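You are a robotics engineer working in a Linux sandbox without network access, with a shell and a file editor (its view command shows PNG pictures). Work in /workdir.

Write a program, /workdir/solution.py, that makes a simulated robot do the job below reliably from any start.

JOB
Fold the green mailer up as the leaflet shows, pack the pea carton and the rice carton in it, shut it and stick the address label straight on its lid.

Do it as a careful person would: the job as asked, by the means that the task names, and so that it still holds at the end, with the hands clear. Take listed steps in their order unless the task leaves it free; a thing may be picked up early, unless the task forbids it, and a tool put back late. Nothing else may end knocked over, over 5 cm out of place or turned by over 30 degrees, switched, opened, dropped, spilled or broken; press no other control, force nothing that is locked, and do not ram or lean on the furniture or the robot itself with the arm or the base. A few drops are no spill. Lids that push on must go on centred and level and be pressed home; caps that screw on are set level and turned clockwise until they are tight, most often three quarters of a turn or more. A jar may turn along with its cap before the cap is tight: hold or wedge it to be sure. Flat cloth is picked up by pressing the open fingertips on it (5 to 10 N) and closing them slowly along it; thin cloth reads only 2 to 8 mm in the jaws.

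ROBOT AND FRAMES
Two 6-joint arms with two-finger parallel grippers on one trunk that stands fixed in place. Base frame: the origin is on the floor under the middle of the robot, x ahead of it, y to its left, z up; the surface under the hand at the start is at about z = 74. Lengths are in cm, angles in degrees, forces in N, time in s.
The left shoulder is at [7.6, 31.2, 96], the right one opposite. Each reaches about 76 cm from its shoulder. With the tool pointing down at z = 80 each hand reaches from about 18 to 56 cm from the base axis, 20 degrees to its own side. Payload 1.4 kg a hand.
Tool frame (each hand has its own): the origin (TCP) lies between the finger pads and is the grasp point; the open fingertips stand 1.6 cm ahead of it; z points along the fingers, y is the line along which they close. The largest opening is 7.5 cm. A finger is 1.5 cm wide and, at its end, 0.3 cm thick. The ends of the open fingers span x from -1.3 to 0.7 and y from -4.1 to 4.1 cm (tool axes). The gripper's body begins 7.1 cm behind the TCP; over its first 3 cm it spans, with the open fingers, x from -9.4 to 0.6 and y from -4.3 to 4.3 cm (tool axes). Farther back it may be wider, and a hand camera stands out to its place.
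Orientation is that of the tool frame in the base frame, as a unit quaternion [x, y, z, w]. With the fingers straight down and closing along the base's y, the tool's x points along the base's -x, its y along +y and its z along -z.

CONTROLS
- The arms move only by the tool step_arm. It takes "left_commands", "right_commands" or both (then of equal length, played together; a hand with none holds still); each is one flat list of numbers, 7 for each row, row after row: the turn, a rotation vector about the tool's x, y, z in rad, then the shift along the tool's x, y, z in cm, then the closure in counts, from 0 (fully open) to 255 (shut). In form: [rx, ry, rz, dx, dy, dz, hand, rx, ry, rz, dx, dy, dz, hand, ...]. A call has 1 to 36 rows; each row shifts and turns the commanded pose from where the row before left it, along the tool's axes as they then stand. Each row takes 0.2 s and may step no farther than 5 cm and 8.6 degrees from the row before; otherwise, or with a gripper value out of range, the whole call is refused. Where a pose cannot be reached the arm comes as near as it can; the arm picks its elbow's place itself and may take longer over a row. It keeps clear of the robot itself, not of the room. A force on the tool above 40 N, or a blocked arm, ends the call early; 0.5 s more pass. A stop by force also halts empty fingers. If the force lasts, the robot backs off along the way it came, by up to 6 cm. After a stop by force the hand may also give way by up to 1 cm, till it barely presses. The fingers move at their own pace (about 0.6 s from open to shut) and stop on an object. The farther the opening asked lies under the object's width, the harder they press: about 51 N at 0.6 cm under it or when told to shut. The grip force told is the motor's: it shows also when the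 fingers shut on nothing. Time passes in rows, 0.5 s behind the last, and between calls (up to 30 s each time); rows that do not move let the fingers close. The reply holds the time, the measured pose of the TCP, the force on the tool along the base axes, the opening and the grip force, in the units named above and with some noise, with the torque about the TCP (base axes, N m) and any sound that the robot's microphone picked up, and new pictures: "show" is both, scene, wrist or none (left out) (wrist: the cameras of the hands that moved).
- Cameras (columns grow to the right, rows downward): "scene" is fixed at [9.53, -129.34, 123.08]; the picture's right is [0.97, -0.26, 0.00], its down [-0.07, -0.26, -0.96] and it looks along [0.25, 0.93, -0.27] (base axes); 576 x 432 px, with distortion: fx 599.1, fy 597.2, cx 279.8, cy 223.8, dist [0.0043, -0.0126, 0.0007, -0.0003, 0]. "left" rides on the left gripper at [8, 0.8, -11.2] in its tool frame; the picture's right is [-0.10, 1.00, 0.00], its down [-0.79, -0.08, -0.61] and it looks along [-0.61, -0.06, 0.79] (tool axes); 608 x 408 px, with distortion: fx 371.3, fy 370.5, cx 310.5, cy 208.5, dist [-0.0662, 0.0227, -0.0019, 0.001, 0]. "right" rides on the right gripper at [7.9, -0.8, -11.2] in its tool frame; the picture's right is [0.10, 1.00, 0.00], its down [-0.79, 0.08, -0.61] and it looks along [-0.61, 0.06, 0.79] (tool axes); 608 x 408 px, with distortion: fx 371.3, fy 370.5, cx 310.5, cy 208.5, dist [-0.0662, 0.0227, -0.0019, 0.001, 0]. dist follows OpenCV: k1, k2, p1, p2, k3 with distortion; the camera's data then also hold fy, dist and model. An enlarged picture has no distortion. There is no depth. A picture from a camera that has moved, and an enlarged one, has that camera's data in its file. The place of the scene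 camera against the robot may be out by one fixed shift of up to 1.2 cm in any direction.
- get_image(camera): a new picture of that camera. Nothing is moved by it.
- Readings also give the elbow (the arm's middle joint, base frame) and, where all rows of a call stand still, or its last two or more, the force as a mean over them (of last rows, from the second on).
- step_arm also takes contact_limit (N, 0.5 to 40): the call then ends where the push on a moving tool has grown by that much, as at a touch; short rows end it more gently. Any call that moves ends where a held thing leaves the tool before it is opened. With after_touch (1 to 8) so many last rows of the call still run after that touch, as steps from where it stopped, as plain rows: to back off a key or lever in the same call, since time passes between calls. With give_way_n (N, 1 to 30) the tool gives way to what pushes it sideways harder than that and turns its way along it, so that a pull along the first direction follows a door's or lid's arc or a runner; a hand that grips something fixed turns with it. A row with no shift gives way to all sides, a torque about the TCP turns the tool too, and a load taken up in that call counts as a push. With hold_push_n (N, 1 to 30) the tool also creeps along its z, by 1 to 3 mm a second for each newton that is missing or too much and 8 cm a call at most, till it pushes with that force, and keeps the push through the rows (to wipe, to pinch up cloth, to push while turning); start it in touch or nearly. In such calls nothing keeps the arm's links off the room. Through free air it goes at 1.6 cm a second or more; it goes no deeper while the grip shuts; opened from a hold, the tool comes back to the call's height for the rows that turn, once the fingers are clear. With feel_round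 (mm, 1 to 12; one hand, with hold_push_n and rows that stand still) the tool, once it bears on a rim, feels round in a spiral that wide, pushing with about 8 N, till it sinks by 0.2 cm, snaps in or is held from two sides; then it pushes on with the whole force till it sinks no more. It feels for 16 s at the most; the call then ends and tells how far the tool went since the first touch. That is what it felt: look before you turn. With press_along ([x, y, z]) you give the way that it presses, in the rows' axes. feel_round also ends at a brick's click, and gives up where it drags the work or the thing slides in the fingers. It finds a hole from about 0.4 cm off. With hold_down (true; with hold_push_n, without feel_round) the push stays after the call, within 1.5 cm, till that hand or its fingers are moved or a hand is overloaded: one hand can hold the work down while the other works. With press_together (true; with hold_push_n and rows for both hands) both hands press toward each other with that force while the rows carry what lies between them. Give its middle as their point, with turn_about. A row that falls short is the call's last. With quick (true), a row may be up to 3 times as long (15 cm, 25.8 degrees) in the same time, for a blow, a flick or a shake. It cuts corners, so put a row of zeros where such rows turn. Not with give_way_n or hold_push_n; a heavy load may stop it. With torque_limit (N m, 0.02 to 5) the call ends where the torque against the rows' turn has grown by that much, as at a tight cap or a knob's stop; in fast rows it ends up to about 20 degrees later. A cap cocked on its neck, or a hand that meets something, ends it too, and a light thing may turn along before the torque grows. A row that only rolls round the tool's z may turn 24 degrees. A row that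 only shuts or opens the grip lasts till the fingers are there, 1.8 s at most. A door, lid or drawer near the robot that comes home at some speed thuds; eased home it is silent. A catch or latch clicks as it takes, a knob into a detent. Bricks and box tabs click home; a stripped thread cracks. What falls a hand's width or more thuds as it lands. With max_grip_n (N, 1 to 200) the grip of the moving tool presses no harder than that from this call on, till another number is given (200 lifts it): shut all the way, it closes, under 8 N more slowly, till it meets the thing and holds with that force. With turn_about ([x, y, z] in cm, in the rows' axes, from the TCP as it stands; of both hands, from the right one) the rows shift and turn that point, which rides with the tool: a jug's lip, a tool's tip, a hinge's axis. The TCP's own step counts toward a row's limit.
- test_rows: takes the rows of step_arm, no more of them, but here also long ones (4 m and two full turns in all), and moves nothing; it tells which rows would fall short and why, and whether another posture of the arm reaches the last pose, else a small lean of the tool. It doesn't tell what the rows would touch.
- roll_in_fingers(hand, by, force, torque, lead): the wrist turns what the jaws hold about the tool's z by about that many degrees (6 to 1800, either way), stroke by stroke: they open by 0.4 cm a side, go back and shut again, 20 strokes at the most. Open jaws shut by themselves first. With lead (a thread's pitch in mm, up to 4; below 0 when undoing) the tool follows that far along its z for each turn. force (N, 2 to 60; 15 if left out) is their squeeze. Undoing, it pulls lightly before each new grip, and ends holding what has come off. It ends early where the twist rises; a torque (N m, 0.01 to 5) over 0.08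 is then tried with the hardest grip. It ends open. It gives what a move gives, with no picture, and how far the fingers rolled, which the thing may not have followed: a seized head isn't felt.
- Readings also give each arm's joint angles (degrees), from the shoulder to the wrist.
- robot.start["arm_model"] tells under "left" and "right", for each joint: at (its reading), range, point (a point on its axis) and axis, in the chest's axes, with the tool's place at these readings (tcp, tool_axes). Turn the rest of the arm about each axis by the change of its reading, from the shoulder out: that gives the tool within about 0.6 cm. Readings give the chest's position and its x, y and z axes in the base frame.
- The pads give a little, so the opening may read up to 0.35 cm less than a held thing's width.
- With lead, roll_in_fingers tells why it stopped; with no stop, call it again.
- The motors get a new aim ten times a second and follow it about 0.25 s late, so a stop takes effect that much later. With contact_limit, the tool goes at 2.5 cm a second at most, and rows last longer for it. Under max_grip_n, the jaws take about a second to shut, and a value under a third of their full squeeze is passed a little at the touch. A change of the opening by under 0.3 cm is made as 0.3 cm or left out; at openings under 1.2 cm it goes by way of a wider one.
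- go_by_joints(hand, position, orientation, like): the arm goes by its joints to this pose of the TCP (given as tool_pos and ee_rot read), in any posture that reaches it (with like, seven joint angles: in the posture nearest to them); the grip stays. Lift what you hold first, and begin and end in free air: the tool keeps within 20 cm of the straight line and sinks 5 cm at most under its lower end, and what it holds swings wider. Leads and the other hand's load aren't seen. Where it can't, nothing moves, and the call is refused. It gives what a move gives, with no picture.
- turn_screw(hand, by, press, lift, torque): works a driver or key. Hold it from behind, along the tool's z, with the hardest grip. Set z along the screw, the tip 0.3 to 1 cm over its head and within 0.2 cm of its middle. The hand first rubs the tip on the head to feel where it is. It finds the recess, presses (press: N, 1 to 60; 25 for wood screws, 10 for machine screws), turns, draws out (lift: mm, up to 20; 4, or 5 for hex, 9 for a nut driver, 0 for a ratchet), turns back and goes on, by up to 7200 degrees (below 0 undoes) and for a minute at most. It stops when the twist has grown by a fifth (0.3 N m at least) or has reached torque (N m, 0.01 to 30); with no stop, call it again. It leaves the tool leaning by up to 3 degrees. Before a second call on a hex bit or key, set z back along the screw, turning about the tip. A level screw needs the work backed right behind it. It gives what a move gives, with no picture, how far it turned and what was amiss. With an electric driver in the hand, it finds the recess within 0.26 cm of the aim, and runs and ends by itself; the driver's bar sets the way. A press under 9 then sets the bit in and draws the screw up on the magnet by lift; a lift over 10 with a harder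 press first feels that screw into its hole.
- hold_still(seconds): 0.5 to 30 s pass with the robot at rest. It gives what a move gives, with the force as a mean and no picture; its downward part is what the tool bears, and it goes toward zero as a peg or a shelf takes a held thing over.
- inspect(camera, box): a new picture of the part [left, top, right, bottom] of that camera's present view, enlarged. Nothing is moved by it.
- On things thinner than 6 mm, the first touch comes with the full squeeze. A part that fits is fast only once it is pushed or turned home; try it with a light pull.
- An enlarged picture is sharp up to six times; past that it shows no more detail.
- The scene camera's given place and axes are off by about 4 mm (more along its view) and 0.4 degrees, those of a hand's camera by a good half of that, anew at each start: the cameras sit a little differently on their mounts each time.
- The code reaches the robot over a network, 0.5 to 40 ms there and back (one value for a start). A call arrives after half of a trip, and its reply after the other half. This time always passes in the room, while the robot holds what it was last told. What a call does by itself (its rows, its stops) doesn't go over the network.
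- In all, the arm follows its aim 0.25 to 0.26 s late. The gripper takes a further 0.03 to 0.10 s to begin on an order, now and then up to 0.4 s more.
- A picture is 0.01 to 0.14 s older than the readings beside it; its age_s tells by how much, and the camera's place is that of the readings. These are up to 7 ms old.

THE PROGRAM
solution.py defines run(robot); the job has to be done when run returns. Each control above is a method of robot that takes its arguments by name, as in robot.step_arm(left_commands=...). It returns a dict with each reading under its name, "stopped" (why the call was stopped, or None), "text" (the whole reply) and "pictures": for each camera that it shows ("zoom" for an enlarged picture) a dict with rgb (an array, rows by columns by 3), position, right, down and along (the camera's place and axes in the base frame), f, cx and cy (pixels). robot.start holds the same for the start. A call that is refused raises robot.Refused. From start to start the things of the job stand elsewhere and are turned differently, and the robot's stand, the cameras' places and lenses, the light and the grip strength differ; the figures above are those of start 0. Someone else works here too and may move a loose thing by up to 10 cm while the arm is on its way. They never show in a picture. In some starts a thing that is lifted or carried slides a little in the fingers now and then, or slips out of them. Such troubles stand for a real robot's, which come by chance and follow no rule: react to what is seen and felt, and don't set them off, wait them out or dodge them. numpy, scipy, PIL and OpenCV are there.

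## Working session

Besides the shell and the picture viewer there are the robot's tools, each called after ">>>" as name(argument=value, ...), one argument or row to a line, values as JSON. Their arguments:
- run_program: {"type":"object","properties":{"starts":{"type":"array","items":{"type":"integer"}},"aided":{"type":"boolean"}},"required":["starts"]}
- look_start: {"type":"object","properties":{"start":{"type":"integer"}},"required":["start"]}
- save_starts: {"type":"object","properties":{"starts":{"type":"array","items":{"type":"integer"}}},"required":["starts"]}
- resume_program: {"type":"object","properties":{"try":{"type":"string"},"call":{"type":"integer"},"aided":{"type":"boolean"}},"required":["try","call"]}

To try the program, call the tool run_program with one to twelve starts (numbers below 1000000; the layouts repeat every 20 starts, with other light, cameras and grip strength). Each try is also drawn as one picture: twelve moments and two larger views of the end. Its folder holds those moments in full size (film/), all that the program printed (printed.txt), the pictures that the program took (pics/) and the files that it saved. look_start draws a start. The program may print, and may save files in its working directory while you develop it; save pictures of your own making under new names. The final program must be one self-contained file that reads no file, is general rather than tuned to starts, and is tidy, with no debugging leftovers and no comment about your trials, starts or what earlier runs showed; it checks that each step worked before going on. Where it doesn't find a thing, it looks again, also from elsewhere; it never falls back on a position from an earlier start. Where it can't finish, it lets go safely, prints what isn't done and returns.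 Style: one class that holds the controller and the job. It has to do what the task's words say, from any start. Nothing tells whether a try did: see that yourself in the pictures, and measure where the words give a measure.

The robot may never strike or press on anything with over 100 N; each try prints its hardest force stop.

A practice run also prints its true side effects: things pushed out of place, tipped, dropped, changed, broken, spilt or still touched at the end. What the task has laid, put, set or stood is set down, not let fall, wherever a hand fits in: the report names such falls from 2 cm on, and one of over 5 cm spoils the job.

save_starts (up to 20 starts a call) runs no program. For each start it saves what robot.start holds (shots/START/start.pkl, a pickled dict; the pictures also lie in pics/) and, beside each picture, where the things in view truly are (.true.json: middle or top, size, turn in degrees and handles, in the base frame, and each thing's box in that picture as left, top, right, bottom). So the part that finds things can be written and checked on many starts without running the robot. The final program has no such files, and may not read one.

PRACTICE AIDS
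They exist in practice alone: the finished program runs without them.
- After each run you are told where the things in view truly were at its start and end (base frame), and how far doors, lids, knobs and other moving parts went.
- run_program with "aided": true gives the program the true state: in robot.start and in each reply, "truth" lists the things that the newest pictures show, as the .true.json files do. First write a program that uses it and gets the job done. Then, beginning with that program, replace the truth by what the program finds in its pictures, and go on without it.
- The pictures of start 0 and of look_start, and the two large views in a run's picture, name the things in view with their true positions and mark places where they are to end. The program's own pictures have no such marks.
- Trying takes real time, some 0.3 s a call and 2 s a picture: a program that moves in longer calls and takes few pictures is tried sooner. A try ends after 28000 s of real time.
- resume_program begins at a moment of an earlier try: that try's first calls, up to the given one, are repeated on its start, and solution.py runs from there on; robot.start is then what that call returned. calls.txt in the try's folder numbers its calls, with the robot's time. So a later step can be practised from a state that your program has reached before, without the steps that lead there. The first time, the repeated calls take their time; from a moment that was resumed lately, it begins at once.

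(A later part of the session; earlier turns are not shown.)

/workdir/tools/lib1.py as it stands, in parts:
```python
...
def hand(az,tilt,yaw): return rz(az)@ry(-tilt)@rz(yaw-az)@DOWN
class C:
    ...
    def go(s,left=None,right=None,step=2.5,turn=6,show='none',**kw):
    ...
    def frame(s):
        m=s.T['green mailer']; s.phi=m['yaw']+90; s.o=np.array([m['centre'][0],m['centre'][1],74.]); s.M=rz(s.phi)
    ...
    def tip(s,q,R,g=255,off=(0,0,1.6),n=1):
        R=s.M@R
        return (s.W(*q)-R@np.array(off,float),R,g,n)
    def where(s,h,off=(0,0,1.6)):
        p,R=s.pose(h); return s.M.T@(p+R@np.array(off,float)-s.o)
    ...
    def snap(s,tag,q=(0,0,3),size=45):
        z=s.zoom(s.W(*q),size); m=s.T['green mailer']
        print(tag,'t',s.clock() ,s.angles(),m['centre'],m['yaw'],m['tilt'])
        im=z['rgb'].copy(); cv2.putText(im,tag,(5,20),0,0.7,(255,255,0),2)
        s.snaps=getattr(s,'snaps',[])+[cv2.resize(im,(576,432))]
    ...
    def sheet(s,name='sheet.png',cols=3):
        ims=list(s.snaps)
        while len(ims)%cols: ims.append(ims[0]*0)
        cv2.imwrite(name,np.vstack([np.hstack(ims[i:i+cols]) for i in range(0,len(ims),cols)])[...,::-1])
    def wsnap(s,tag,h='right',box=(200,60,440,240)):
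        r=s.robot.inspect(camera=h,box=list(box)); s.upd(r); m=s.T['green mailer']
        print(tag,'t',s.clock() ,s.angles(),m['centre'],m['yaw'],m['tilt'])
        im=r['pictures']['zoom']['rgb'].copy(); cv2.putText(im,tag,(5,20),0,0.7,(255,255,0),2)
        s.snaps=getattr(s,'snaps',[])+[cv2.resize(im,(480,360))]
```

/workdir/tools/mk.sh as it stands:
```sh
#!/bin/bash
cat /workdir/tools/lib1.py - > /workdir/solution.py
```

View /workdir/runs/013_start9/sheet.png

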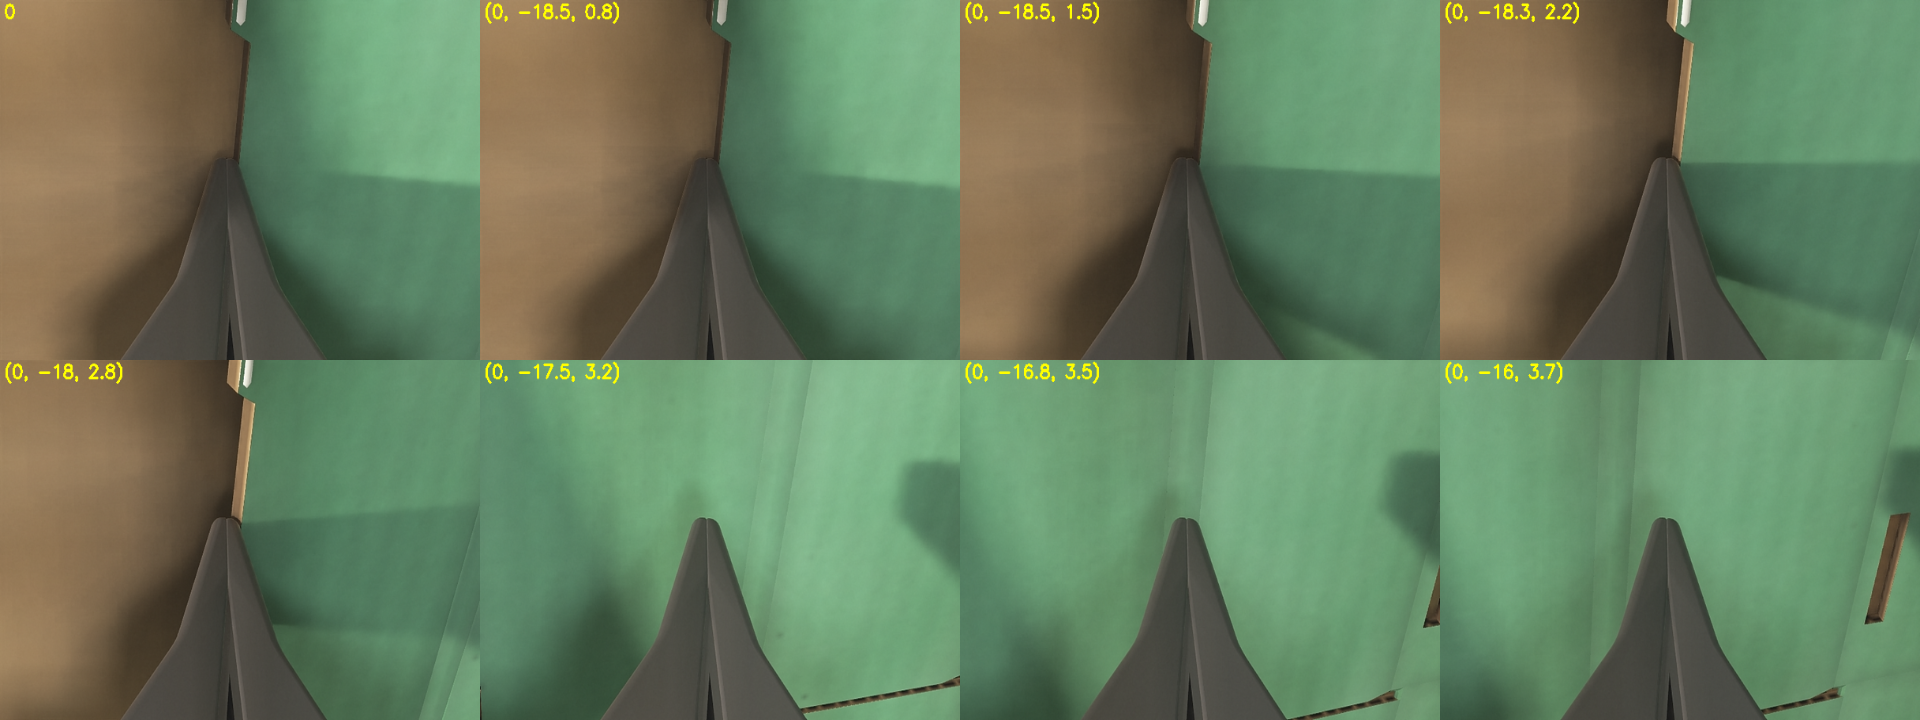

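```bash
cd /workdir; tools/mk.sh <<'EOF'
def run(robot):
    c=C(robot); c.frame()
    RL=hand(-55,30,-50)
    c.go(left=[c.tip((0,0,15),RL),c.tip((0,-1,2),RL)],right=[c.tip((0,-23,12),hand(90,0,0))])
    c.go(left=[c.tip((-1.8,1.2,-5),RL,n=6)])
    RR,g,off=hand(90,20,0),255,(0,0.3,1.6)
    c.go(right=[c.tip((0,-23,4),RR,g,off),c.tip((0,-23,-0.5),RR,g,off,n=5),c.tip((0,-17,-0.4),RR,g,off,n=8)])
    B=(200,80,440,260)
    for q in ((0,-17,1.3),(0,-16.5,2),(0,-15.8,2.3),(0,-15,2.5),(0,-14,2.5),(0,-13,2.5),(0,-11.5,2.5)):
        c.go(right=[c.tip(q,RR,g,off,n=2)])
        print(q,c.where('right',off),c.r['right_wrist_force']); c.wsnap(str(q),box=B)
    p=c.where('right',off)
    c.go(right=[c.tip((0,p[1]-3,p[2]),RR,g,off,n=4),c.tip((0,-24,5),RR,g,off,n=4)]);c.wsnap('free',box=B)
    c.sheet(cols=4)
EOF
```

```text
(no output)
```

>>> run_program(
  starts=[9],
  aided=true,
)

```text
start 9: the program ran to its end; ended at 19 s after 19 calls; force stops 1, the hardest at 40 N; side effects: none; picture: runs/014_start9/film.png
truly, at the start (base frame, cm): green mailer middle [36.7, -9.1, 74.1], turned -88.0 degrees; pea carton middle [38.0, 37.3, 76.3], turned 162.0 degrees; green mailer inside top [37.1, -9.1, 74.3], turned -88.0 degrees; rice carton middle [34.1, 27.0, 76.3], turned 155.0 degrees; address label middle [34.0, -52.8, 82.4], turned -65.0 degrees; green mailer left inner wall middle [36.0, 9.8, 74.1], turned to 0.0 degrees (shut 90.0, open 0.0); green mailer left wall top middle [36.1, 6.9, 74.1], turned to 0.0 degrees (shut 90.0, open 0.0); green mailer left front ear middle [27.6, 3.3, 74.1], turned to -0.0 degrees (shut 90.0, open 0.0); green mailer left outer wall middle [36.2, 3.9, 74.1], turned to 0.0 degrees (shut 90.0, open 0.0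); green mailer front wall middle [27.9, -9.4, 74.1], turned to 0.0 degrees (shut 90.0, open 0.0); green mailer right front ear middle [28.4, -22.1, 74.1], turned to -0.0 degrees (shut 90.0, open 0.0); green mailer left back ear middle [44.9, 3.9, 74.1], turned to 0.0 degrees (shut 90.0, open 0.0); green mailer right outer wall middle [37.1, -22.1, 74.1], turned to 0.0 degrees (shut 90.0, open 0.0); green mailer right wall top middle [37.2, -25.1, 74.1], turned to 0.0 degrees (shut 90.0, open 0.0); parcel goods board middle [36.1, 32.2, 75.9], turned 159.0 degrees; green mailer right inner wall middle [37.3, -28.0, 74.1], turned to 0.0 degrees (shut 90.0, open 0.0)
truly, at the end (base frame, cm): green mailer middle [38.4, -8.2, 74.1], turned -88.0 degrees; pea carton middle [38.0, 37.3, 76.3], turned 162.0 degrees; green mailer inside top [38.8, -8.2, 74.3], turned -88.0 degrees; rice carton middle [34.1, 27.0, 76.3], turned 155.0 degrees; address label middle [34.0, -52.8, 82.4], turned -65.0 degrees; green mailer front wall middle [29.6, -8.6, 74.2], turned to 0.4 degrees (shut 90.0, open 0.0); green mailer right inner wall middle [39.1, -27.1, 74.2], turned to -0.2 degrees (shut 90.0, open 0.0); green mailer back wall middle [47.2, -7.9, 74.2], turned to 0.1 degrees (shut 90.0, open 0.0); green mailer right wall top middle [39.0, -24.2, 74.2], turned to -0.2 degrees (shut 90.0, open 0.0); green mailer right outer wall middle [38.9, -21.2, 74.2], turned to 0.2 degrees (shut 90.0, open 0.0); green mailer right front ear middle [30.2, -21.3, 74.2], turned to -0.0 degrees (shut 90.0, open 0.0); green mailer left outer wall middle [37.9, 4.8, 74.2], turned to 0.3 degrees (shut 90.0, open 0.0); green mailer right back ear middle [47.6, -20.6, 74.2], turned to 0.0 degrees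 (shut 90.0, open 0.0); green mailer left front ear middle [29.2, 4.1, 74.2], turned to 0.2 degrees (shut 90.0, open 0.0); parcel label board middle [41.8, -49.2, 75.9], turned -65.0 degrees; green mailer left back ear middle [46.5, 4.8, 74.2], turned to 0.2 degrees (shut 90.0, open 0.0)
truly, parts that move: green mailer left inner wall turns from 90 (shut) to 0 (open) degrees: 0 at the start, 0 to 0 on the way, 0 at the end; green mailer left wall top turns from 90 (shut) to 0 (open) degrees: 0 at the start, -0.2 to 0 on the way, -0.2 at the end; green mailer left front ear turns from 90 (shut) to 0 (open) degrees: -0 at the start, -0 to 0.2 on the way, 0.2 at the end; green mailer left outer wall turns from 90 (shut) to 0 (open) degrees: 0 at the start, 0 to 0.3 on the way, 0.3 at the end; green mailer front wall turns from 90 (shut) to 0 (open) degrees: 0 at the start, 0 to 0.4 on the way, 0.4 at the end; green mailer right front ear turns from 90 (shut) to 0 (open) degrees: -0 at the start, -0 to -0 on the way, -0 at the end; green mailer left back ear turns from 90 (shut) to 0 (open) degrees: 0 at the start, 0 to 0.2 on the way, 0.2 at the end; green mailer right outer wall turns from 90 (shut) to 0 (open) degrees: 0 at the start, 0 to 0.2 on the way, 0.2 at the end
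(0, -17, 1.3) [  0.35 -22.26   0.29] [3.9, -13.1, -2.3]
(0, -17, 1.3) t 10.3 {'right wall top': 1, 'right inner wall': 1} [37.7, -10.5, 74.1] -88.0 0
(0, -16.5, 2) [  0.36 -22.17   0.93] [1.1, -13.9, -0.2]
(0, -16.5, 2) t 11.3 {'right wall top': 4, 'right inner wall': 4} [37.7, -10.5, 74.1] -88.0 0
(0, -15.8, 2.3) [  0.46 -22.02   1.31] [0.6, -15.2, 0.6]
(0, -15.8, 2.3) t 12.3 {'right wall top': 6, 'right inner wall': 7} [37.7, -10.5, 74.1] -88.0 0
(0, -15, 2.5) [  0.59 -21.87   1.74] [4.4, -17.3, 2.2]
(0, -15, 2.5) t 13.3 {'right wall top': 9, 'right inner wall': 10} [37.7, -10.5, 74.1] -88.0 0
(0, -14, 2.5) [  0.66 -21.79   1.74] [3.1, -19.0, 2.8]
(0, -14, 2.5) t 14.2 {'right wall top': 8, 'right inner wall': 10} [37.8, -10.4, 74.1] -88.0 0
(0, -13, 2.5) [  1.03 -20.58   1.8 ] [3.5, -16.8, 2.4]
(0, -13, 2.5) t 15.2 {'right wall top': 9, 'right inner wall': 10} [38.1, -9.1, 74.1] -88.0 0
STOP stopped in row 2 (left hand): the force on the tool passed its limit at 40 N (the readings are from after the stop); the commanded pose is now the measured one
(0, -11.5, 2.5) [  1.08 -20.59   1.75] [0.0, 0.4, -0.5]
(0, -11.5, 2.5) t 16.4 {} [38.4, -8.2, 74.1] -88.0 0
free t 18.6 {} [38.4, -8.2, 74.1] -88.0 0
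```

```bash
cd /workdir; tools/mk.sh <<'EOF'
def run(robot):
    c=C(robot); c.frame()
    RL=hand(-55,25,-50)
    c.go(left=[c.tip((0,4,15),RL),c.tip((0,4,2),RL)],right=[c.tip((0,-23,12),hand(90,0,0))])
    c.go(left=[c.tip((-1.8,6,-5),RL,n=6)])
    RR,g,off=hand(90,20,0),255,(0,0.3,1.6)
    c.go(right=[c.tip((0,-23,4),RR,g,off),c.tip((0,-23,-0.5),RR,g,off,n=5),c.tip((0,-17.5,-0.4),RR,g,off,n=8)])
    B=(200,80,440,260)
    for q in ((0,-17.3,2.2),(0,-16.8,3),(0,-16.2,3.5),(0,-15.5,3.9),(0,-14.8,4.1),(0,-14,4.1),(0,-13,4)):
        c.go(right=[c.tip(q,RR,g,off,n=2)])
        print(q,c.where('right',off),c.r['right_wrist_force']); c.wsnap(str(q),box=B)
    p=c.where('right',off)
    c.go(right=[c.tip((0,p[1]-1,p[2]+1),RR,g,off,n=4),c.tip((0,-24,6),RR,g,off,n=4)]);c.wsnap('free',box=B)
    c.sheet(cols=4)
EOF
```

```text
(no output)
```

>>> run_program(
  starts=[9],
  aided=true,
)

```text
start 9: the program ran to its end; ended at 18 s after 19 calls; force stops 1, the hardest at 40 N; side effects: parcel is still touched; picture: runs/015_start9/film.png
truly, at the start (base frame, cm): green mailer middle [36.7, -9.1, 74.1], turned -88.0 degrees; pea carton middle [38.0, 37.3, 76.3], turned 162.0 degrees; green mailer inside top [37.1, -9.1, 74.3], turned -88.0 degrees; rice carton middle [34.1, 27.0, 76.3], turned 155.0 degrees; address label middle [34.0, -52.8, 82.4], turned -65.0 degrees; green mailer left inner wall middle [36.0, 9.8, 74.1], turned to 0.0 degrees (shut 90.0, open 0.0); green mailer left wall top middle [36.1, 6.9, 74.1], turned to 0.0 degrees (shut 90.0, open 0.0); green mailer left front ear middle [27.6, 3.3, 74.1], turned to -0.0 degrees (shut 90.0, open 0.0); green mailer left outer wall middle [36.2, 3.9, 74.1], turned to 0.0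 degrees (shut 90.0, open 0.0); green mailer front wall middle [27.9, -9.4, 74.1], turned to 0.0 degrees (shut 90.0, open 0.0); green mailer right front ear middle [28.4, -22.1, 74.1], turned to -0.0 degrees (shut 90.0, open 0.0); green mailer left back ear middle [44.9, 3.9, 74.1], turned to 0.0 degrees (shut 90.0, open 0.0); green mailer right outer wall middle [37.1, -22.1, 74.1], turned to 0.0 degrees (shut 90.0, open 0.0); green mailer right wall top middle [37.2, -25.1, 74.1], turned to 0.0 degrees (shut 90.0, open 0.0); parcel goods board middle [36.1, 32.2, 75.9], turned 159.0 degrees; green mailer right inner wall middle [37.3, -28.0, 74.1], turned to 0.0 degrees (shut 90.0, open 0.0)
truly, at the end (base frame, cm): green mailer middle [37.1, -8.0, 74.1], turned -89.0 degrees; pea carton middle [38.0, 37.3, 76.3], turned 162.0 degrees; green mailer inside top [37.5, -8.0, 74.3], turned -89.0 degrees; rice carton middle [34.1, 27.0, 76.3], turned 155.0 degrees; address label middle [34.0, -52.8, 82.4], turned -65.0 degrees; green mailer front wall middle [28.4, -8.2, 74.2], turned to 0.1 degrees (shut 90.0, open 0.0); green mailer left outer wall middle [36.8, 5.0, 74.2], turned to 0.0 degrees (shut 90.0, open 0.0); green mailer right inner wall middle [37.6, -26.9, 74.2], turned to 0.4 degrees (shut 90.0, open 0.0); green mailer back wall middle [45.9, -7.8, 74.1], turned to -0.0 degrees (shut 90.0, open 0.0); green mailer left front ear middle [28.2, 4.5, 74.2], turned to 0.0 degrees (shut 90.0, open 0.0); green mailer left wall top middle [36.7, 8.0, 74.2], turned to -0.0 degrees (shut 90.0, open 0.0); green mailer right wall top middle [37.5, -24.0, 74.2], turned to 0.2 degrees (shut 90.0, open 0.0); green mailer left back ear middle [45.5, 4.9, 74.2], turned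 to 0.0 degrees (shut 90.0, open 0.0); green mailer right outer wall middle [37.4, -21.0, 74.2], turned to 0.1 degrees (shut 90.0, open 0.0); green mailer left inner wall middle [36.7, 10.9, 74.2], turned to -0.0 degrees (shut 90.0, open 0.0); parcel label board middle [41.8, -49.2, 75.9], turned -65.0 degrees
truly, parts that move: green mailer left inner wall turns from 90 (shut) to 0 (open) degrees: 0 at the start, 0 to 0 on the way, -0 at the end; green mailer left wall top turns from 90 (shut) to 0 (open) degrees: 0 at the start, 0 to 0 on the way, -0 at the end; green mailer left front ear turns from 90 (shut) to 0 (open) degrees: -0 at the start, -0 to -0 on the way, 0 at the end; green mailer left outer wall turns from 90 (shut) to 0 (open) degrees: 0 at the start, 0 to 0 on the way, 0 at the end; green mailer front wall turns from 90 (shut) to 0 (open) degrees: 0 at the start, 0 to 0.1 on the way, 0.1 at the end; green mailer right front ear turns from 90 (shut) to 0 (open) degrees: -0 at the start, -0 to -0 on the way, 0 at the end; green mailer left back ear turns from 90 (shut) to 0 (open) degrees: 0 at the start, 0 to 0 on the way, 0 at the end; green mailer right outer wall turns from 90 (shut) to 0 (open) degrees: 0 at the start, 0 to 3.6 on the way, 0.1 at the end
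STOP stopped in row 6 (left hand): the force on the tool passed its limit at 40 N (the readings are from after the stop); the commanded pose is now the measured one
(0, -17.3, 2.2) [  0.73 -20.17   1.3 ] [5.5, -6.7, -2.2]
(0, -17.3, 2.2) t 10.2 {'right outer wall': 4, 'right wall top': 3, 'right inner wall': 2} [37.1, -8.4, 74.1] -88.0 0
(0, -16.8, 3) [  0.71 -19.5    2.22] [2.4, -3.5, -1.7]
(0, -16.8, 3) t 11.2 {} [37.1, -8.0, 74.1] -89.0 0
(0, -16.2, 3.5) [  0.08 -16.6    3.09] [2.5, -1.2, -1.7]
(0, -16.2, 3.5) t 12.2 {} [37.1, -8.0, 74.1] -89.0 0
(0, -15.5, 3.9) [  0.14 -15.89   3.47] [4.6, -1.4, -2.5]
(0, -15.5, 3.9) t 13.2 {} [37.1, -8.0, 74.1] -89.0 0
(0, -14.8, 4.1) [  0.11 -15.17   3.7 ] [2.0, -1.1, -0.8]
(0, -14.8, 4.1) t 14.1 {} [37.1, -8.0, 74.1] -89.0 0
(0, -14, 4.1) [ -0.04 -14.38   3.72] [2.9, -1.3, -0.1]
(0, -14, 4.1) t 15.1 {} [37.1, -8.0, 74.1] -89.0 0
(0, -13, 4) [ -0.06 -13.43   3.66] [2.5, -0.6, -1.0]
(0, -13, 4) t 16.1 {} [37.1, -8.0, 74.1] -89.0 0
free t 18.2 {} [37.1, -8.0, 74.1] -89.0 0
```

```bash
cd /workdir; python3 - <<'EOF'
s=open('tools/lib1.py').read()
s=s.replace("            bad=[","            if not s.r['stopped'] and i+36>=n and 'out of reach' not in s.r['text']:\n                s.log=getattr(s,'log',[])+[(dict(s.cmd),{k:v for k,v in s.r.items() if k not in('pictures','truth')})]; pickle.dump((s.log,{k:v for k,v in s.robot.start.items() if k!='pictures'}),open('log.pkl','wb'))\n            bad=[")
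open('tools/lib1.py','w').write(s)
EOF
tools/mk.sh <<'EOF'
def run(robot):
    c=C(robot); c.frame()
    RL=hand(-55,25,-50)
    c.go(left=[c.tip((0,4,15),RL),c.tip((0,4,2),RL)],right=[c.tip((0,-23,12),hand(90,0,0))])
    for k in (0.3,0.5,0.7,0.85):
        c.go(left=[c.tip((-1.8*k,4+2*k,2-7*k),RL,n=3)]); print(c.where('left'),c.r['left_wrist_force'],c.r['left_joint angles'])
    RR,g,off=hand(90,20,0),255,(0,0.3,1.6)
    c.go(right=[c.tip((0,-23,4),RR,g,off),c.tip((0,-23,-0.5),RR,g,off,n=5),c.tip((0,-17.5,-0.4),RR,g,off,n=8)])
    B=(200,80,440,260)
    for q in ((0,-17.3,2.2),(0,-16.8,3),(0,-16.2,3.5),(0,-15.5,3.9),(0,-14.8,4.1),(0,-14,4.1),(0,-13,4)):
        c.go(right=[c.tip(q,RR,g,off,n=2)])
        print(c.where('right',off),c.r['right_wrist_force'],c.r['left_wrist_force'],end=''); c.wsnap(str(q),box=B)
    p=c.where('right',off)
    c.go(right=[c.tip((0,p[1]-1,p[2]+1),RR,g,off,n=4),c.tip((0,-24,6),RR,g,off,n=4)]);c.wsnap('free',box=B)
    c.sheet(cols=4)
EOF
```

```text
(no output)
```

>>> run_program(
  starts=[9],
  aided=true,
)

```text
start 9: the program ran to its end; ended at 21 s after 22 calls; force stops 0; side effects: parcel is still touched; picture: runs/016_start9/film.png
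truly, at the start (base frame, cm): green mailer middle [36.7, -9.1, 74.1], turned -88.0 degrees; pea carton middle [38.0, 37.3, 76.3], turned 162.0 degrees; green mailer inside top [37.1, -9.1, 74.3], turned -88.0 degrees; rice carton middle [34.1, 27.0, 76.3], turned 155.0 degrees; address label middle [34.0, -52.8, 82.4], turned -65.0 degrees; green mailer left inner wall middle [36.0, 9.8, 74.1], turned to 0.0 degrees (shut 90.0, open 0.0); green mailer left wall top middle [36.1, 6.9, 74.1], turned to 0.0 degrees (shut 90.0, open 0.0); green mailer left front ear middle [27.6, 3.3, 74.1], turned to -0.0 degrees (shut 90.0, open 0.0); green mailer left outer wall middle [36.2, 3.9, 74.1], turned to 0.0 degrees (shut 90.0, open 0.0); green mailer front wall middle [27.9, -9.4, 74.1], turned to 0.0 degrees (shut 90.0, open 0.0); green mailer right front ear middle [28.4, -22.1, 74.1], turned to -0.0 degrees (shut 90.0, open 0.0); green mailer left back ear middle [44.9, 3.9, 74.1], turned to 0.0 degrees (shut 90.0, open 0.0); green mailer right outer wall middle [37.1, -22.1, 74.1], turned to 0.0 degrees (shut 90.0, open 0.0); green mailer right wall top middle [37.2, -25.1, 74.1], turned to 0.0 degrees (shut 90.0, open 0.0); parcel goods board middle [36.1, 32.2, 75.9], turned 159.0 degrees; green mailer right inner wall middle [37.3, -28.0, 74.1], turned to 0.0 degrees (shut 90.0, open 0.0)
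truly, at the end (base frame, cm): green mailer middle [37.1, -9.6, 74.1], turned -88.0 degrees; pea carton middle [38.0, 37.3, 76.3], turned 162.0 degrees; green mailer inside top [37.5, -9.6, 74.3], turned -88.0 degrees; rice carton middle [34.1, 27.0, 76.3], turned 155.0 degrees; address label middle [34.0, -52.8, 82.4], turned -65.0 degrees; green mailer left outer wall middle [36.7, 3.4, 74.2], turned to 0.0 degrees (shut 90.0, open 0.0); green mailer front wall middle [28.3, -9.9, 74.2], turned to 0.1 degrees (shut 90.0, open 0.0); green mailer right inner wall middle [37.7, -28.5, 74.2], turned to -0.6 degrees (shut 90.0, open 0.0); green mailer left front ear middle [28.0, 2.8, 74.2], turned to 0.0 degrees (shut 90.0, open 0.0); green mailer right wall top middle [37.6, -25.6, 74.2], turned to -0.7 degrees (shut 90.0, open 0.0); green mailer back wall middle [45.9, -9.3, 74.2], turned to 0.1 degrees (shut 90.0, open 0.0); green mailer left wall top middle [36.6, 6.4, 74.2], turned to -0.0 degrees (shut 90.0, open 0.0); green mailer left back ear middle [45.3, 3.4, 74.2], turned to 0.0 degrees (shut 90.0, open 0.0); green mailer right outer wall middle [37.5, -22.6, 74.2], turned to 1.0 degrees (shut 90.0, open 0.0); green mailer left inner wall middle [36.5, 9.3, 74.2], turned to -0.0 degrees (shut 90.0, open 0.0); green mailer right front ear middle [28.8, -22.6, 74.2], turned to 0.0 degrees (shut 90.0, open 0.0)
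truly, parts that move: green mailer left inner wall turns from 90 (shut) to 0 (open) degrees: 0 at the start, 0 to 0 on the way, -0 at the end; green mailer left wall top turns from 90 (shut) to 0 (open) degrees: 0 at the start, 0 to 0 on the way, -0 at the end; green mailer left front ear turns from 90 (shut) to 0 (open) degrees: -0 at the start, -0 to -0 on the way, 0 at the end; green mailer left outer wall turns from 90 (shut) to 0 (open) degrees: 0 at the start, 0 to 0 on the way, 0 at the end; green mailer front wall turns from 90 (shut) to 0 (open) degrees: 0 at the start, 0 to 0.1 on the way, 0.1 at the end; green mailer right front ear turns from 90 (shut) to 0 (open) degrees: -0 at the start, -0 to -0 on the way, 0 at the end; green mailer left back ear turns from 90 (shut) to 0 (open) degrees: 0 at the start, 0 to 0 on the way, 0 at the end; green mailer right outer wall turns from 90 (shut) to 0 (open) degrees: 0 at the start, 0 to 1.5 on the way, 1 at the end
[-0.32  4.49  0.6 ] [0.6, -0.3, 1.4] [48.1, 41.6, 0.0, 102.0, 10.9, 88.3, 0.9]
[-0.34  4.52  0.32] [0.2, 0.3, 10.4] [48.1, 41.5, 0.0, 103.1, 9.3, 88.3, 0.9]
[-0.36  4.45  0.27] [-2.1, 3.1, 17.2] [48.2, 41.1, 0.0, 104.5, 7.1, 88.2, 0.9]
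[-0.01  4.01  0.23] [-4.3, 5.5, 21.3] [48.1, 41.1, 0.0, 105.6, 4.0, 88.1, 0.9]
[  0.57 -21.28   1.36] [1.9, -10.5, -1.1] [-4.9, 6.5, 20.3](0, -17.3, 2.2) t 12.9 {'right outer wall': 2, 'right wall top': 5, 'right inner wall': 5} [37.1, -9.6, 74.1] -88.0 0
[  0.58 -20.93   2.27] [2.0, -10.2, 0.3] [-4.2, 4.9, 18.9](0, -16.8, 3) t 13.9 {'right wall top': 12, 'right inner wall': 12} [37.1, -9.6, 74.1] -88.0 0
[  0.43 -16.82   3.36] [1.8, 0.2, -0.3] [-2.9, 5.3, 19.6](0, -16.2, 3.5) t 14.9 {'right outer wall': 1, 'right wall top': -1, 'right inner wall': -1} [37.1, -9.6, 74.1] -88.0 0
[  0.02 -15.97   3.49] [0.5, -0.7, -1.5] [-4.7, 5.5, 18.9](0, -15.5, 3.9) t 15.9 {'right outer wall': 1, 'right wall top': -1, 'right inner wall': -1} [37.1, -9.6, 74.1] -88.0 0
[  0.03 -15.22   3.72] [3.4, -0.8, -1.3] [-4.6, 6.1, 19.4](0, -14.8, 4.1) t 16.8 {'right outer wall': 1, 'right wall top': -1, 'right inner wall': -1} [37.1, -9.6, 74.1] -88.0 0
[ -0.1  -14.38   3.74] [2.6, -0.8, -0.5] [-4.3, 4.7, 19.4](0, -14, 4.1) t 17.8 {'right outer wall': 1, 'right wall top': -1, 'right inner wall': -1} [37.1, -9.6, 74.1] -88.0 0
[ -0.1  -13.44   3.7 ] [4.0, -0.5, -0.9] [-3.6, 6.5, 19.4](0, -13, 4) t 18.8 {'right outer wall': 1, 'right wall top': -1, 'right inner wall': -1} [37.1, -9.6, 74.1] -88.0 0
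free t 20.9 {'right outer wall': 1, 'right wall top': -1, 'right inner wall': -1} [37.1, -9.6, 74.1] -88.0 0
```

```bash
cd /workdir; tools/mk.sh <<'EOF'
def run(robot):
    c=C(robot); c.frame()
    RL=hand(-5,30,0)
    c.go(left=[c.tip((-2,2,15),RL),c.tip((-2,2,1),RL)],right=[c.tip((-5,-24,12),hand(90,25,0))])
    c.go(left=[c.tip((-2.8,2,-2.5),RL,n=8)]); print(c.r['left_wrist_force'])
    RR=hand(90,30,0)
    c.go(right=[c.tip((-5,-24,-1.2),RR),c.tip((-5,-20.3,-1.2),RR,n=4),c.tip((-4.5,-19.5,0.5),RR,n=4),c.tip((-2,-19.5,0.8),RR,n=4)])
    def sn(tag): print(c.where('right'),c.r['right_wrist_force'],end=' '); c.snap(tag,(0,-12,4),30)
    sn('under')
    for q in ((-1,-17.5,2),(-1,-15,3),(-1,-12.5,4),(-1,-10,4.5),(-1,-8,4)):
        c.go(right=[c.tip(q,RR,n=5)]); sn('push')
        c.go(right=[c.tip((-1,-18,2),RR,n=4),c.tip((-1,-20.5,0.3),RR,n=2)]); sn('free')
    robot.hold_still(seconds=20); sn('wait')
    c.snaps=c.snaps[-9:-3]
    c.sheet()
EOF
```

```text
(no output)
```

>>> run_program(
  starts=[2],
  aided=true,
)

```text
start 2: the program ran to its end; ended at 47 s after 26 calls; force stops 0; side effects: parcel is still touched; picture: runs/017_start2/film.png
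truly, at the start (base frame, cm): green mailer middle [48.4, -8.8, 74.1], turned -129.0 degrees; pea carton middle [51.5, 21.0, 76.3], turned -82.0 degrees; green mailer inside top [48.7, -9.1, 74.3], turned -129.0 degrees; rice carton middle [62.4, 22.0, 76.3], turned -89.0 degrees; address label middle [46.7, -54.3, 82.4], turned -76.0 degrees; green mailer right front ear middle [33.6, -13.2, 74.1], turned to -0.0 degrees (shut 90.0, open 0.0); green mailer right wall top middle [38.2, -21.2, 74.1], turned to 0.0 degrees (shut 90.0, open 0.0); green mailer right inner wall middle [36.4, -23.5, 74.1], turned to 0.0 degrees (shut 90.0, open 0.0); green mailer right outer wall middle [40.1, -18.9, 74.1], turned to 0.0 degrees (shut 90.0, open 0.0); green mailer front wall middle [41.6, -3.3, 74.1], turned to 0.0 degrees (shut 90.0, open 0.0); green mailer right back ear middle [47.0, -24.2, 74.1], turned to 0.0 degrees (shut 90.0, open 0.0); green mailer back wall middle [55.2, -14.4, 74.1], turned to -0.0 degrees (shut 90.0, open 0.0); green mailer right lid wing middle [55.0, -28.6, 74.1], turned to 0.0 degrees (shut 90.0, open 0.0); green mailer left front ear middle [49.7, 6.5, 74.1], turned to -0.0 degrees (shut 90.0, open 0.0); green mailer left outer wall middle [56.6, 1.2, 74.1], turned to 0.0 degrees (shut 90.0, open 0.0); green mailer lid middle [61.9, -19.9, 74.1], turned to 0.0 degrees (shut 90.0, open 0.0)
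truly, at the end (base frame, cm): green mailer middle [48.7, -9.1, 74.1], turned -129.0 degrees; pea carton middle [51.5, 21.0, 76.3], turned -82.0 degrees; green mailer inside top [49.0, -9.4, 74.3], turned -129.0 degrees; rice carton middle [62.4, 22.0, 76.3], turned -89.0 degrees; address label middle [46.7, -54.3, 82.4], turned -76.0 degrees; green mailer front wall middle [41.9, -3.6, 74.2], turned to 0.0 degrees (shut 90.0, open 0.0); green mailer right inner wall middle [36.7, -23.8, 74.2], turned to -0.0 degrees (shut 90.0, open 0.0); green mailer right wall top middle [38.6, -21.5, 74.2], turned to -0.0 degrees (shut 90.0, open 0.0); green mailer back wall middle [55.5, -14.7, 74.1], turned to 0.0 degrees (shut 90.0, open 0.0); green mailer left outer wall middle [56.9, 0.9, 74.1], turned to 0.0 degrees (shut 90.0, open 0.0); green mailer left front ear middle [50.0, 6.2, 74.2], turned to 0.0 degrees (shut 90.0, open 0.0); green mailer right outer wall middle [40.5, -19.2, 74.1], turned to 0.0 degrees (shut 90.0, open 0.0); green mailer right front ear middle [33.9, -13.5, 74.2], turned to 0.0 degrees (shut 90.0, open 0.0); green mailer left wall top middle [58.8, 3.2, 74.2], turned to -0.0 degrees (shut 90.0, open 0.0); green mailer left back ear middle [63.5, -4.8, 74.1], turned to 0.0 degrees (shut 90.0, open 0.0); green mailer left inner wall middle [60.7, 5.5, 74.2], turned to -0.0 degrees (shut 90.0, open 0.0)
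truly, parts that move: green mailer right front ear turns from 90 (shut) to 0 (open) degrees: -0 at the start, -0 to -0 on the way, 0 at the end; green mailer right wall top turns from 90 (shut) to 0 (open) degrees: 0 at the start, 0 to 0 on the way, -0 at the end; green mailer right inner wall turns from 90 (shut) to 0 (open) degrees: 0 at the start, 0 to 0 on the way, -0 at the end; green mailer right outer wall turns from 90 (shut) to 0 (open) degrees: 0 at the start, 0 to 0 on the way, 0 at the end; green mailer front wall turns from 90 (shut) to 0 (open) degrees: 0 at the start, 0 to 0 on the way, 0 at the end; green mailer right back ear turns from 90 (shut) to 0 (open) degrees: 0 at the start, 0 to 0 on the way, 0 at the end; green mailer back wall turns from 90 (shut) to 0 (open) degrees: -0 at the start, -0 to -0 on the way, 0 at the end; green mailer right lid wing turns from 90 (shut) to 0 (open) degrees: 0 at the start, 0 to 0 on the way, 0 at the end
[0.5, -0.5, 7.9]
   !! ["right hand out of reach, approached as far as the arm can: row 6 (row 6: the arm would meet the robot's body; short by 1.9 cm and 1.0 degrees)"]
[ -4.69 -23.93   0.87] [-0.2, -0.5, 2.7] under t 10.0 {} [48.7, -9.1, 74.1] -129.0 0
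[ -4.12 -22.     1.76] [-1.8, -0.8, -0.3] push t 11.5 {} [48.7, -9.1, 74.1] -129.0 0
[ -3.83 -24.81   0.34] [0.3, 2.1, 1.7] free t 13.3 {} [48.7, -9.1, 74.1] -129.0 0
[ -4.25 -19.59   2.74] [-0.1, -0.8, -2.9] push t 14.8 {} [48.7, -9.1, 74.1] -129.0 0
[ -3.65 -24.86   0.43] [0.7, 1.2, 1.9] free t 16.5 {} [48.7, -9.1, 74.1] -129.0 0
[ -4.17 -17.12   3.46] [0.7, -2.1, -2.3] push t 18.1 {} [48.7, -9.1, 74.1] -129.0 0
[ -3.88 -24.62   0.45] [0.6, 2.4, 2.5] free t 19.8 {} [48.7, -9.1, 74.1] -129.0 0
[ -4.13 -14.58   4.31] [-1.9, -1.1, -0.3] push t 21.3 {} [48.7, -9.1, 74.1] -129.0 0
[ -3.81 -24.85   0.41] [0.2, 1.3, 3.0] free t 23.1 {} [48.7, -9.1, 74.1] -129.0 0
[ -4.2  -12.49   3.76] [-5.5, -1.4, 2.9] push t 24.8 {} [48.7, -9.1, 74.1] -129.0 0
[ -3.91 -24.78   0.42] [1.7, 0.6, 0.9] free t 26.8 {} [48.7, -9.1, 74.1] -129.0 0
[ -3.91 -24.78   0.42] [1.7, 0.6, 0.9] wait t 26.8 {} [48.7, -9.1, 74.1] -129.0 0
```

```bash
cd /workdir; cat > /tmp/t.py <<'EOF'
import pickle,numpy as np,cv2
def proj(c,P):
    d=P-c['position']; z=d@c['along']; x=(d@c['right'])/z; y=(d@c['down'])/z
    return c['f']*x+c['cx'], c.get('fy',c['f'])*y+c['cy']
def ray(c,u,v):
    d=c['along']+c['right']*(u-c['cx'])/c['f']+c['down']*(v-c['cy'])/c['fy']; return d/np.linalg.norm(d)
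S={s:pickle.load(open(f'shots/{s}/start.pkl','rb'))['pictures']['scene'] for s in range(20)}
c=S[0]
for (u,v) in ((180,319),(180,349),(9,328),(150,192)):
    d=ray(c,u,v)
    for y in (-44,-42,-40,-38): 
        if v<300: y=-y
        print((u,v),np.round(c['position']+d*(y-c['position'][1])/d[1],1),end=' ')
    print()
ims=[]
for s in (0,4,6,8,13,15):
    c=S[s]; im=c['rgb'].copy()
    B=np.array([[x,y,z] for x in (-5,16) for y in (-40,40) for z in (80,85)],float)
    for i in range(8):
        for j in range(i):
            if (B[i]!=B[j]).sum()==1:
                P=np.linspace(B[i],B[j],60); u,v=proj(c,P)
                for a,b in zip(u,v):
                    if abs(a)<2000 and abs(b)<2000: cv2.circle(im,(int(a),int(b)),1,(255,255,0),-1)
    ims.append(im)
cv2.imwrite('/tmp/a.png',np.vstack([np.hstack(ims[:3]),np.hstack(ims[3:])])[...,::-1])
EOF
python3 /tmp/t.py
```

```text
(180, 319) [ 16.8 -44.   84.5] (180, 319) [ 17.  -42.   83.6] (180, 319) [ 17.2 -40.   82.7] (180, 319) [ 17.4 -38.   81.8] 
(180, 349) [ 16.6 -44.   79.5] (180, 349) [ 16.8 -42.   78.4] (180, 349) [ 17.  -40.   77.4] (180, 349) [ 17.1 -38.   76.4] 
(9, 328) [ -7.2 -44.   86. ] (9, 328) [ -7.6 -42.   85.1] (9, 328) [ -8.  -40.   84.2] (9, 328) [ -8.4 -38.   83.4] 
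(150, 192) [17.6 44.  85.5] (150, 192) [17.5 42.  86. ] (150, 192) [17.4 40.  86.4] (150, 192) [17.3 38.  86.8] 
```

View /tmp/a.png

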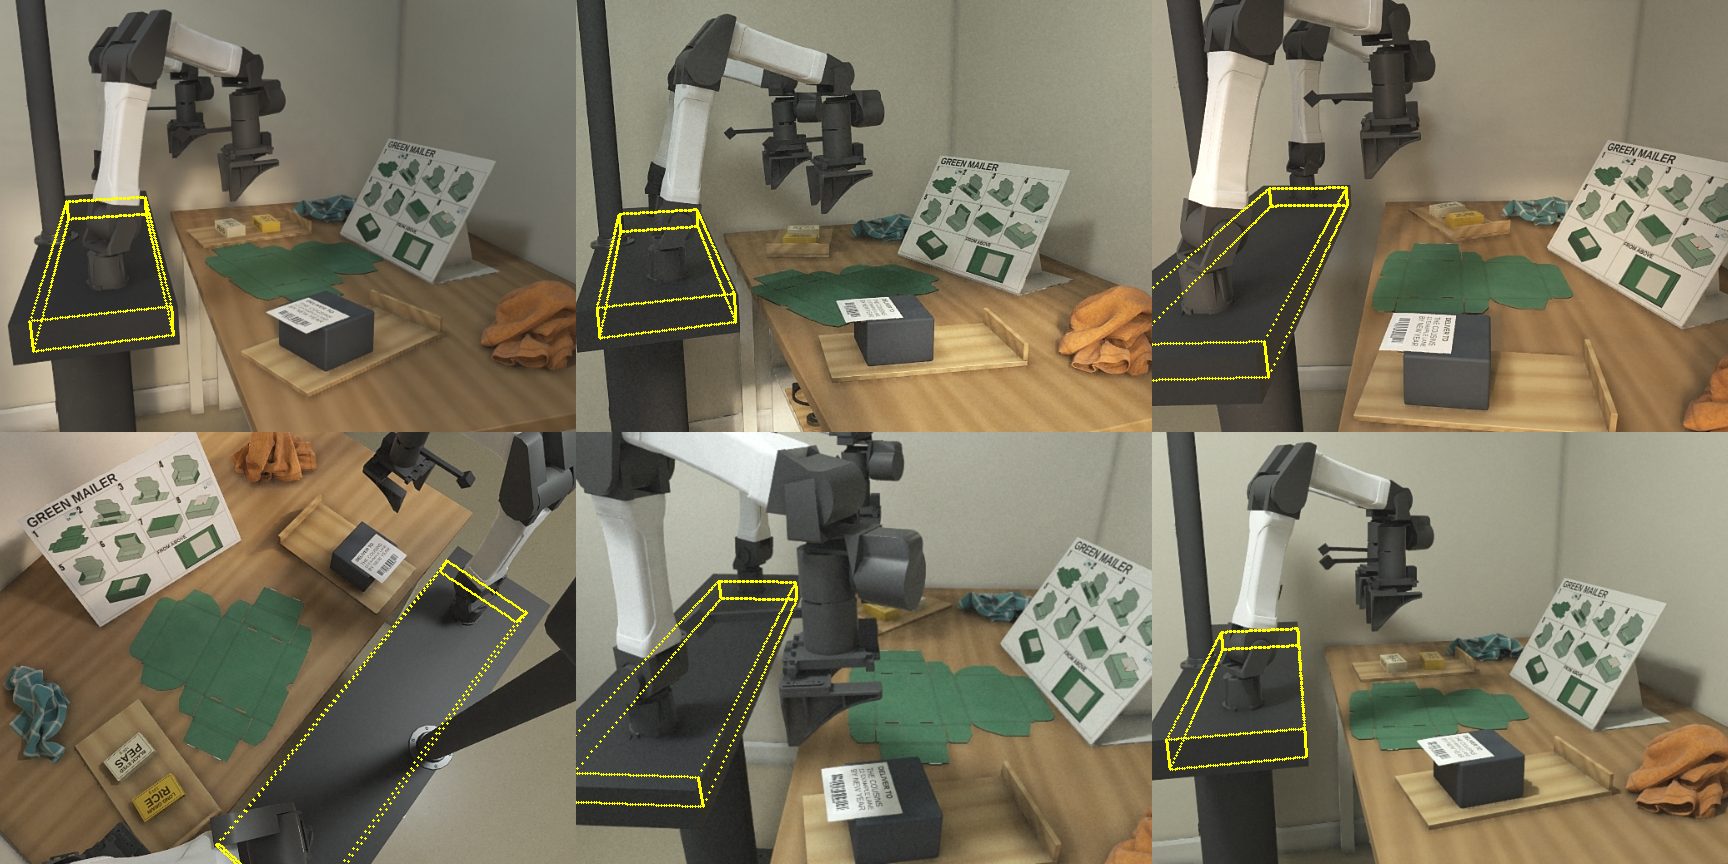

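```bash
cd /workdir; tools/mk.sh <<'EOF'
def run(robot):
    c=C(robot); c.frame()
    RL=hand(-5,30,0)
    RR=hand(110,20,-25)
    c.go(left=[c.tip((-2,2,15),RL),c.tip((-2,2,1),RL)],right=[c.tip((-4.5,-24,12),RR)])
    c.go(left=[c.tip((-2.8,2,-3),RL,n=8)]); print(c.r['left_wrist_force'])
    c.go(right=[c.tip((-4.5,-24,-1.2),RR),c.tip((-4.5,-20.6,-1.2),RR,n=4),c.tip((-4.2,-20,0.5),RR,n=4)])
    def sn(tag): print(c.where('right'),c.r['right_wrist_force'],end=' '); c.snap(tag,(0,-12,4),30)
    sn('under')
    RR=hand(90,40,0)
    c.go(right=[c.tip((-2,-19,1.2),hand(100,30,-10),n=4),c.tip((0,-18.5,1.2),RR,n=4)])
    for q in ((0,-17.5,2),(0,-15,3),(0,-12.5,4),(0,-10,4.5),(0,-8,4)):
        c.go(right=[c.tip(q,RR,n=5)]); sn('push')
        c.go(right=[c.tip((0,-18,2),RR,n=4),c.tip((0,-20.5,0.3),RR,n=2)]); sn('free')
    robot.hold_still(seconds=20); sn('wait')
    c.snaps=c.snaps[-9:-3]
    c.sheet()
EOF
```

```text
(no output)
```

>>> run_program(
  starts=[2],
  aided=true,
)

```text
start 2: the program ran to its end; ended at 51 s after 27 calls; force stops 0; side effects: parcel is still touched; picture: runs/018_start2/film.png
truly, at the start (base frame, cm): green mailer middle [48.4, -8.8, 74.1], turned -129.0 degrees; pea carton middle [51.5, 21.0, 76.3], turned -82.0 degrees; green mailer inside top [48.7, -9.1, 74.3], turned -129.0 degrees; rice carton middle [62.4, 22.0, 76.3], turned -89.0 degrees; address label middle [46.7, -54.3, 82.4], turned -76.0 degrees; green mailer right front ear middle [33.6, -13.2, 74.1], turned to -0.0 degrees (shut 90.0, open 0.0); green mailer right wall top middle [38.2, -21.2, 74.1], turned to 0.0 degrees (shut 90.0, open 0.0); green mailer right inner wall middle [36.4, -23.5, 74.1], turned to 0.0 degrees (shut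 90.0, open 0.0); green mailer right outer wall middle [40.1, -18.9, 74.1], turned to 0.0 degrees (shut 90.0, open 0.0); green mailer front wall middle [41.6, -3.3, 74.1], turned to 0.0 degrees (shut 90.0, open 0.0); green mailer right back ear middle [47.0, -24.2, 74.1], turned to 0.0 degrees (shut 90.0, open 0.0); green mailer back wall middle [55.2, -14.4, 74.1], turned to -0.0 degrees (shut 90.0, open 0.0); green mailer right lid wing middle [55.0, -28.6, 74.1], turned to 0.0 degrees (shut 90.0, open 0.0); green mailer left front ear middle [49.7, 6.5, 74.1], turned to -0.0 degrees (shut 90.0, open 0.0); green mailer left outer wall middle [56.6, 1.2, 74.1], turned to 0.0 degrees (shut 90.0, open 0.0); green mailer lid middle [61.9, -19.9, 74.1], turned to 0.0 degrees (shut 90.0, open 0.0)
truly, at the end (base frame, cm): green mailer middle [52.0, -7.7, 74.1], turned -123.0 degrees; pea carton middle [51.5, 21.1, 76.3], turned -82.0 degrees; green mailer inside top [52.3, -7.9, 74.3], turned -123.0 degrees; rice carton middle [62.5, 22.1, 76.3], turned -89.0 degrees; address label middle [46.7, -54.3, 82.4], turned -76.0 degrees; green mailer front wall middle [44.7, -2.9, 74.2], turned to 0.1 degrees (shut 90.0, open 0.0); green mailer right inner wall middle [41.5, -23.5, 74.2], turned to -0.1 degrees (shut 90.0, open 0.0); green mailer right wall top middle [43.2, -21.0, 74.2], turned to -0.1 degrees (shut 90.0, open 0.0); green mailer right outer wall middle [44.8, -18.5, 74.2], turned to 0.1 degrees (shut 90.0, open 0.0); green mailer right front ear middle [37.7, -13.5, 74.2], turned to 0.0 degrees (shut 90.0, open 0.0); green mailer back wall middle [59.3, -12.6, 74.1], turned to -0.0 degrees (shut 90.0, open 0.0); green mailer left outer wall middle [59.2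, 3.1, 74.2], turned to 0.1 degrees (shut 90.0, open 0.0); green mailer left front ear middle [51.8, 7.7, 74.2], turned to 0.0 degrees (shut 90.0, open 0.0); green mailer left wall top middle [60.8, 5.6, 74.2], turned to 0.0 degrees (shut 90.0, open 0.0); green mailer right back ear middle [52.2, -23.1, 74.2], turned to 0.0 degrees (shut 90.0, open 0.0); green mailer left back ear middle [66.2, -1.9, 74.2], turned to 0.0 degrees (shut 90.0, open 0.0)
truly, parts that move: green mailer right front ear turns from 90 (shut) to 0 (open) degrees: -0 at the start, -0 to -0 on the way, 0 at the end; green mailer right wall top turns from 90 (shut) to 0 (open) degrees: 0 at the start, -0.1 to 3.9 on the way, -0.1 at the end; green mailer right inner wall turns from 90 (shut) to 0 (open) degrees: 0 at the start, -0.1 to 3.5 on the way, -0.1 at the end; green mailer right outer wall turns from 90 (shut) to 0 (open) degrees: 0 at the start, 0 to 5.5 on the way, 0.1 at the end; green mailer front wall turns from 90 (shut) to 0 (open) degrees: 0 at the start, 0 to 0.1 on the way, 0.1 at the end; green mailer right back ear turns from 90 (shut) to 0 (open) degrees: 0 at the start, 0 to 0 on the way, 0 at the end; green mailer back wall turns from 90 (shut) to 0 (open) degrees: -0 at the start, -0 to -0 on the way, -0 at the end; green mailer right lid wing turns from 90 (shut) to 0 (open) degrees: 0 at the start, 0 to 0 on the way, 0 at the end
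[-1.0, 0.0, 7.3]
[ -4.93 -21.18  -0.15] [-1.4, -0.3, -4.3] under t 11.6 {'right wall top': 2, 'right inner wall': 1, 'right outer wall': 4} [49.3, -9.0, 74.1] -131.0 0
[ -0.51 -18.75   0.89] [-2.2, -3.1, -3.0] push t 15.3 {'right wall top': 4, 'right inner wall': 4, 'right outer wall': 5} [51.8, -7.8, 74.1] -123.0 0
[  0.18 -20.26   0.71] [0.7, 0.5, 2.8] free t 17.1 {'right wall top': 1, 'right inner wall': 1} [51.8, -7.8, 74.1] -123.0 0
[ -0.21 -15.15   2.73] [-0.8, -0.9, -2.4] push t 18.6 {'right wall top': 1, 'right inner wall': 1} [51.8, -7.8, 74.1] -123.0 0
[  0.23 -20.56   0.45] [1.3, 1.6, 2.2] free t 20.4 {'right wall top': 1, 'right inner wall': 1} [51.8, -7.8, 74.1] -123.0 0
[ -0.36 -12.92   3.77] [-2.4, -0.5, -1.5] push t 21.9 {'right wall top': 1, 'right inner wall': 1} [51.8, -7.8, 74.1] -123.0 0
[  0.12 -20.42   0.47] [0.3, 1.2, 2.5] free t 23.6 {'right wall top': 1, 'right inner wall': 1} [51.8, -7.8, 74.1] -123.0 0
[ -0.27 -10.19   3.96] [-0.6, -0.3, -2.6] push t 25.1 {'right wall top': 1, 'right inner wall': 1} [51.8, -7.8, 74.1] -123.0 0
[  0.07 -20.33   0.33] [0.1, 0.0, 2.2] free t 26.9 {'right wall top': 1, 'right inner wall': 1} [51.8, -7.8, 74.1] -123.0 0
[-0.03 -7.75  4.32] [-5.1, -1.5, 2.6] push t 28.6 {} [52.0, -7.7, 74.1] -124.0 0
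[  0.25 -20.33   0.29] [0.0, 0.2, 2.4] free t 30.6 {} [52.0, -7.7, 74.1] -124.0 0
[  0.25 -20.33   0.29] [0.0, 0.2, 2.4] wait t 30.6 {} [52.0, -7.7, 74.1] -123.0 0
```

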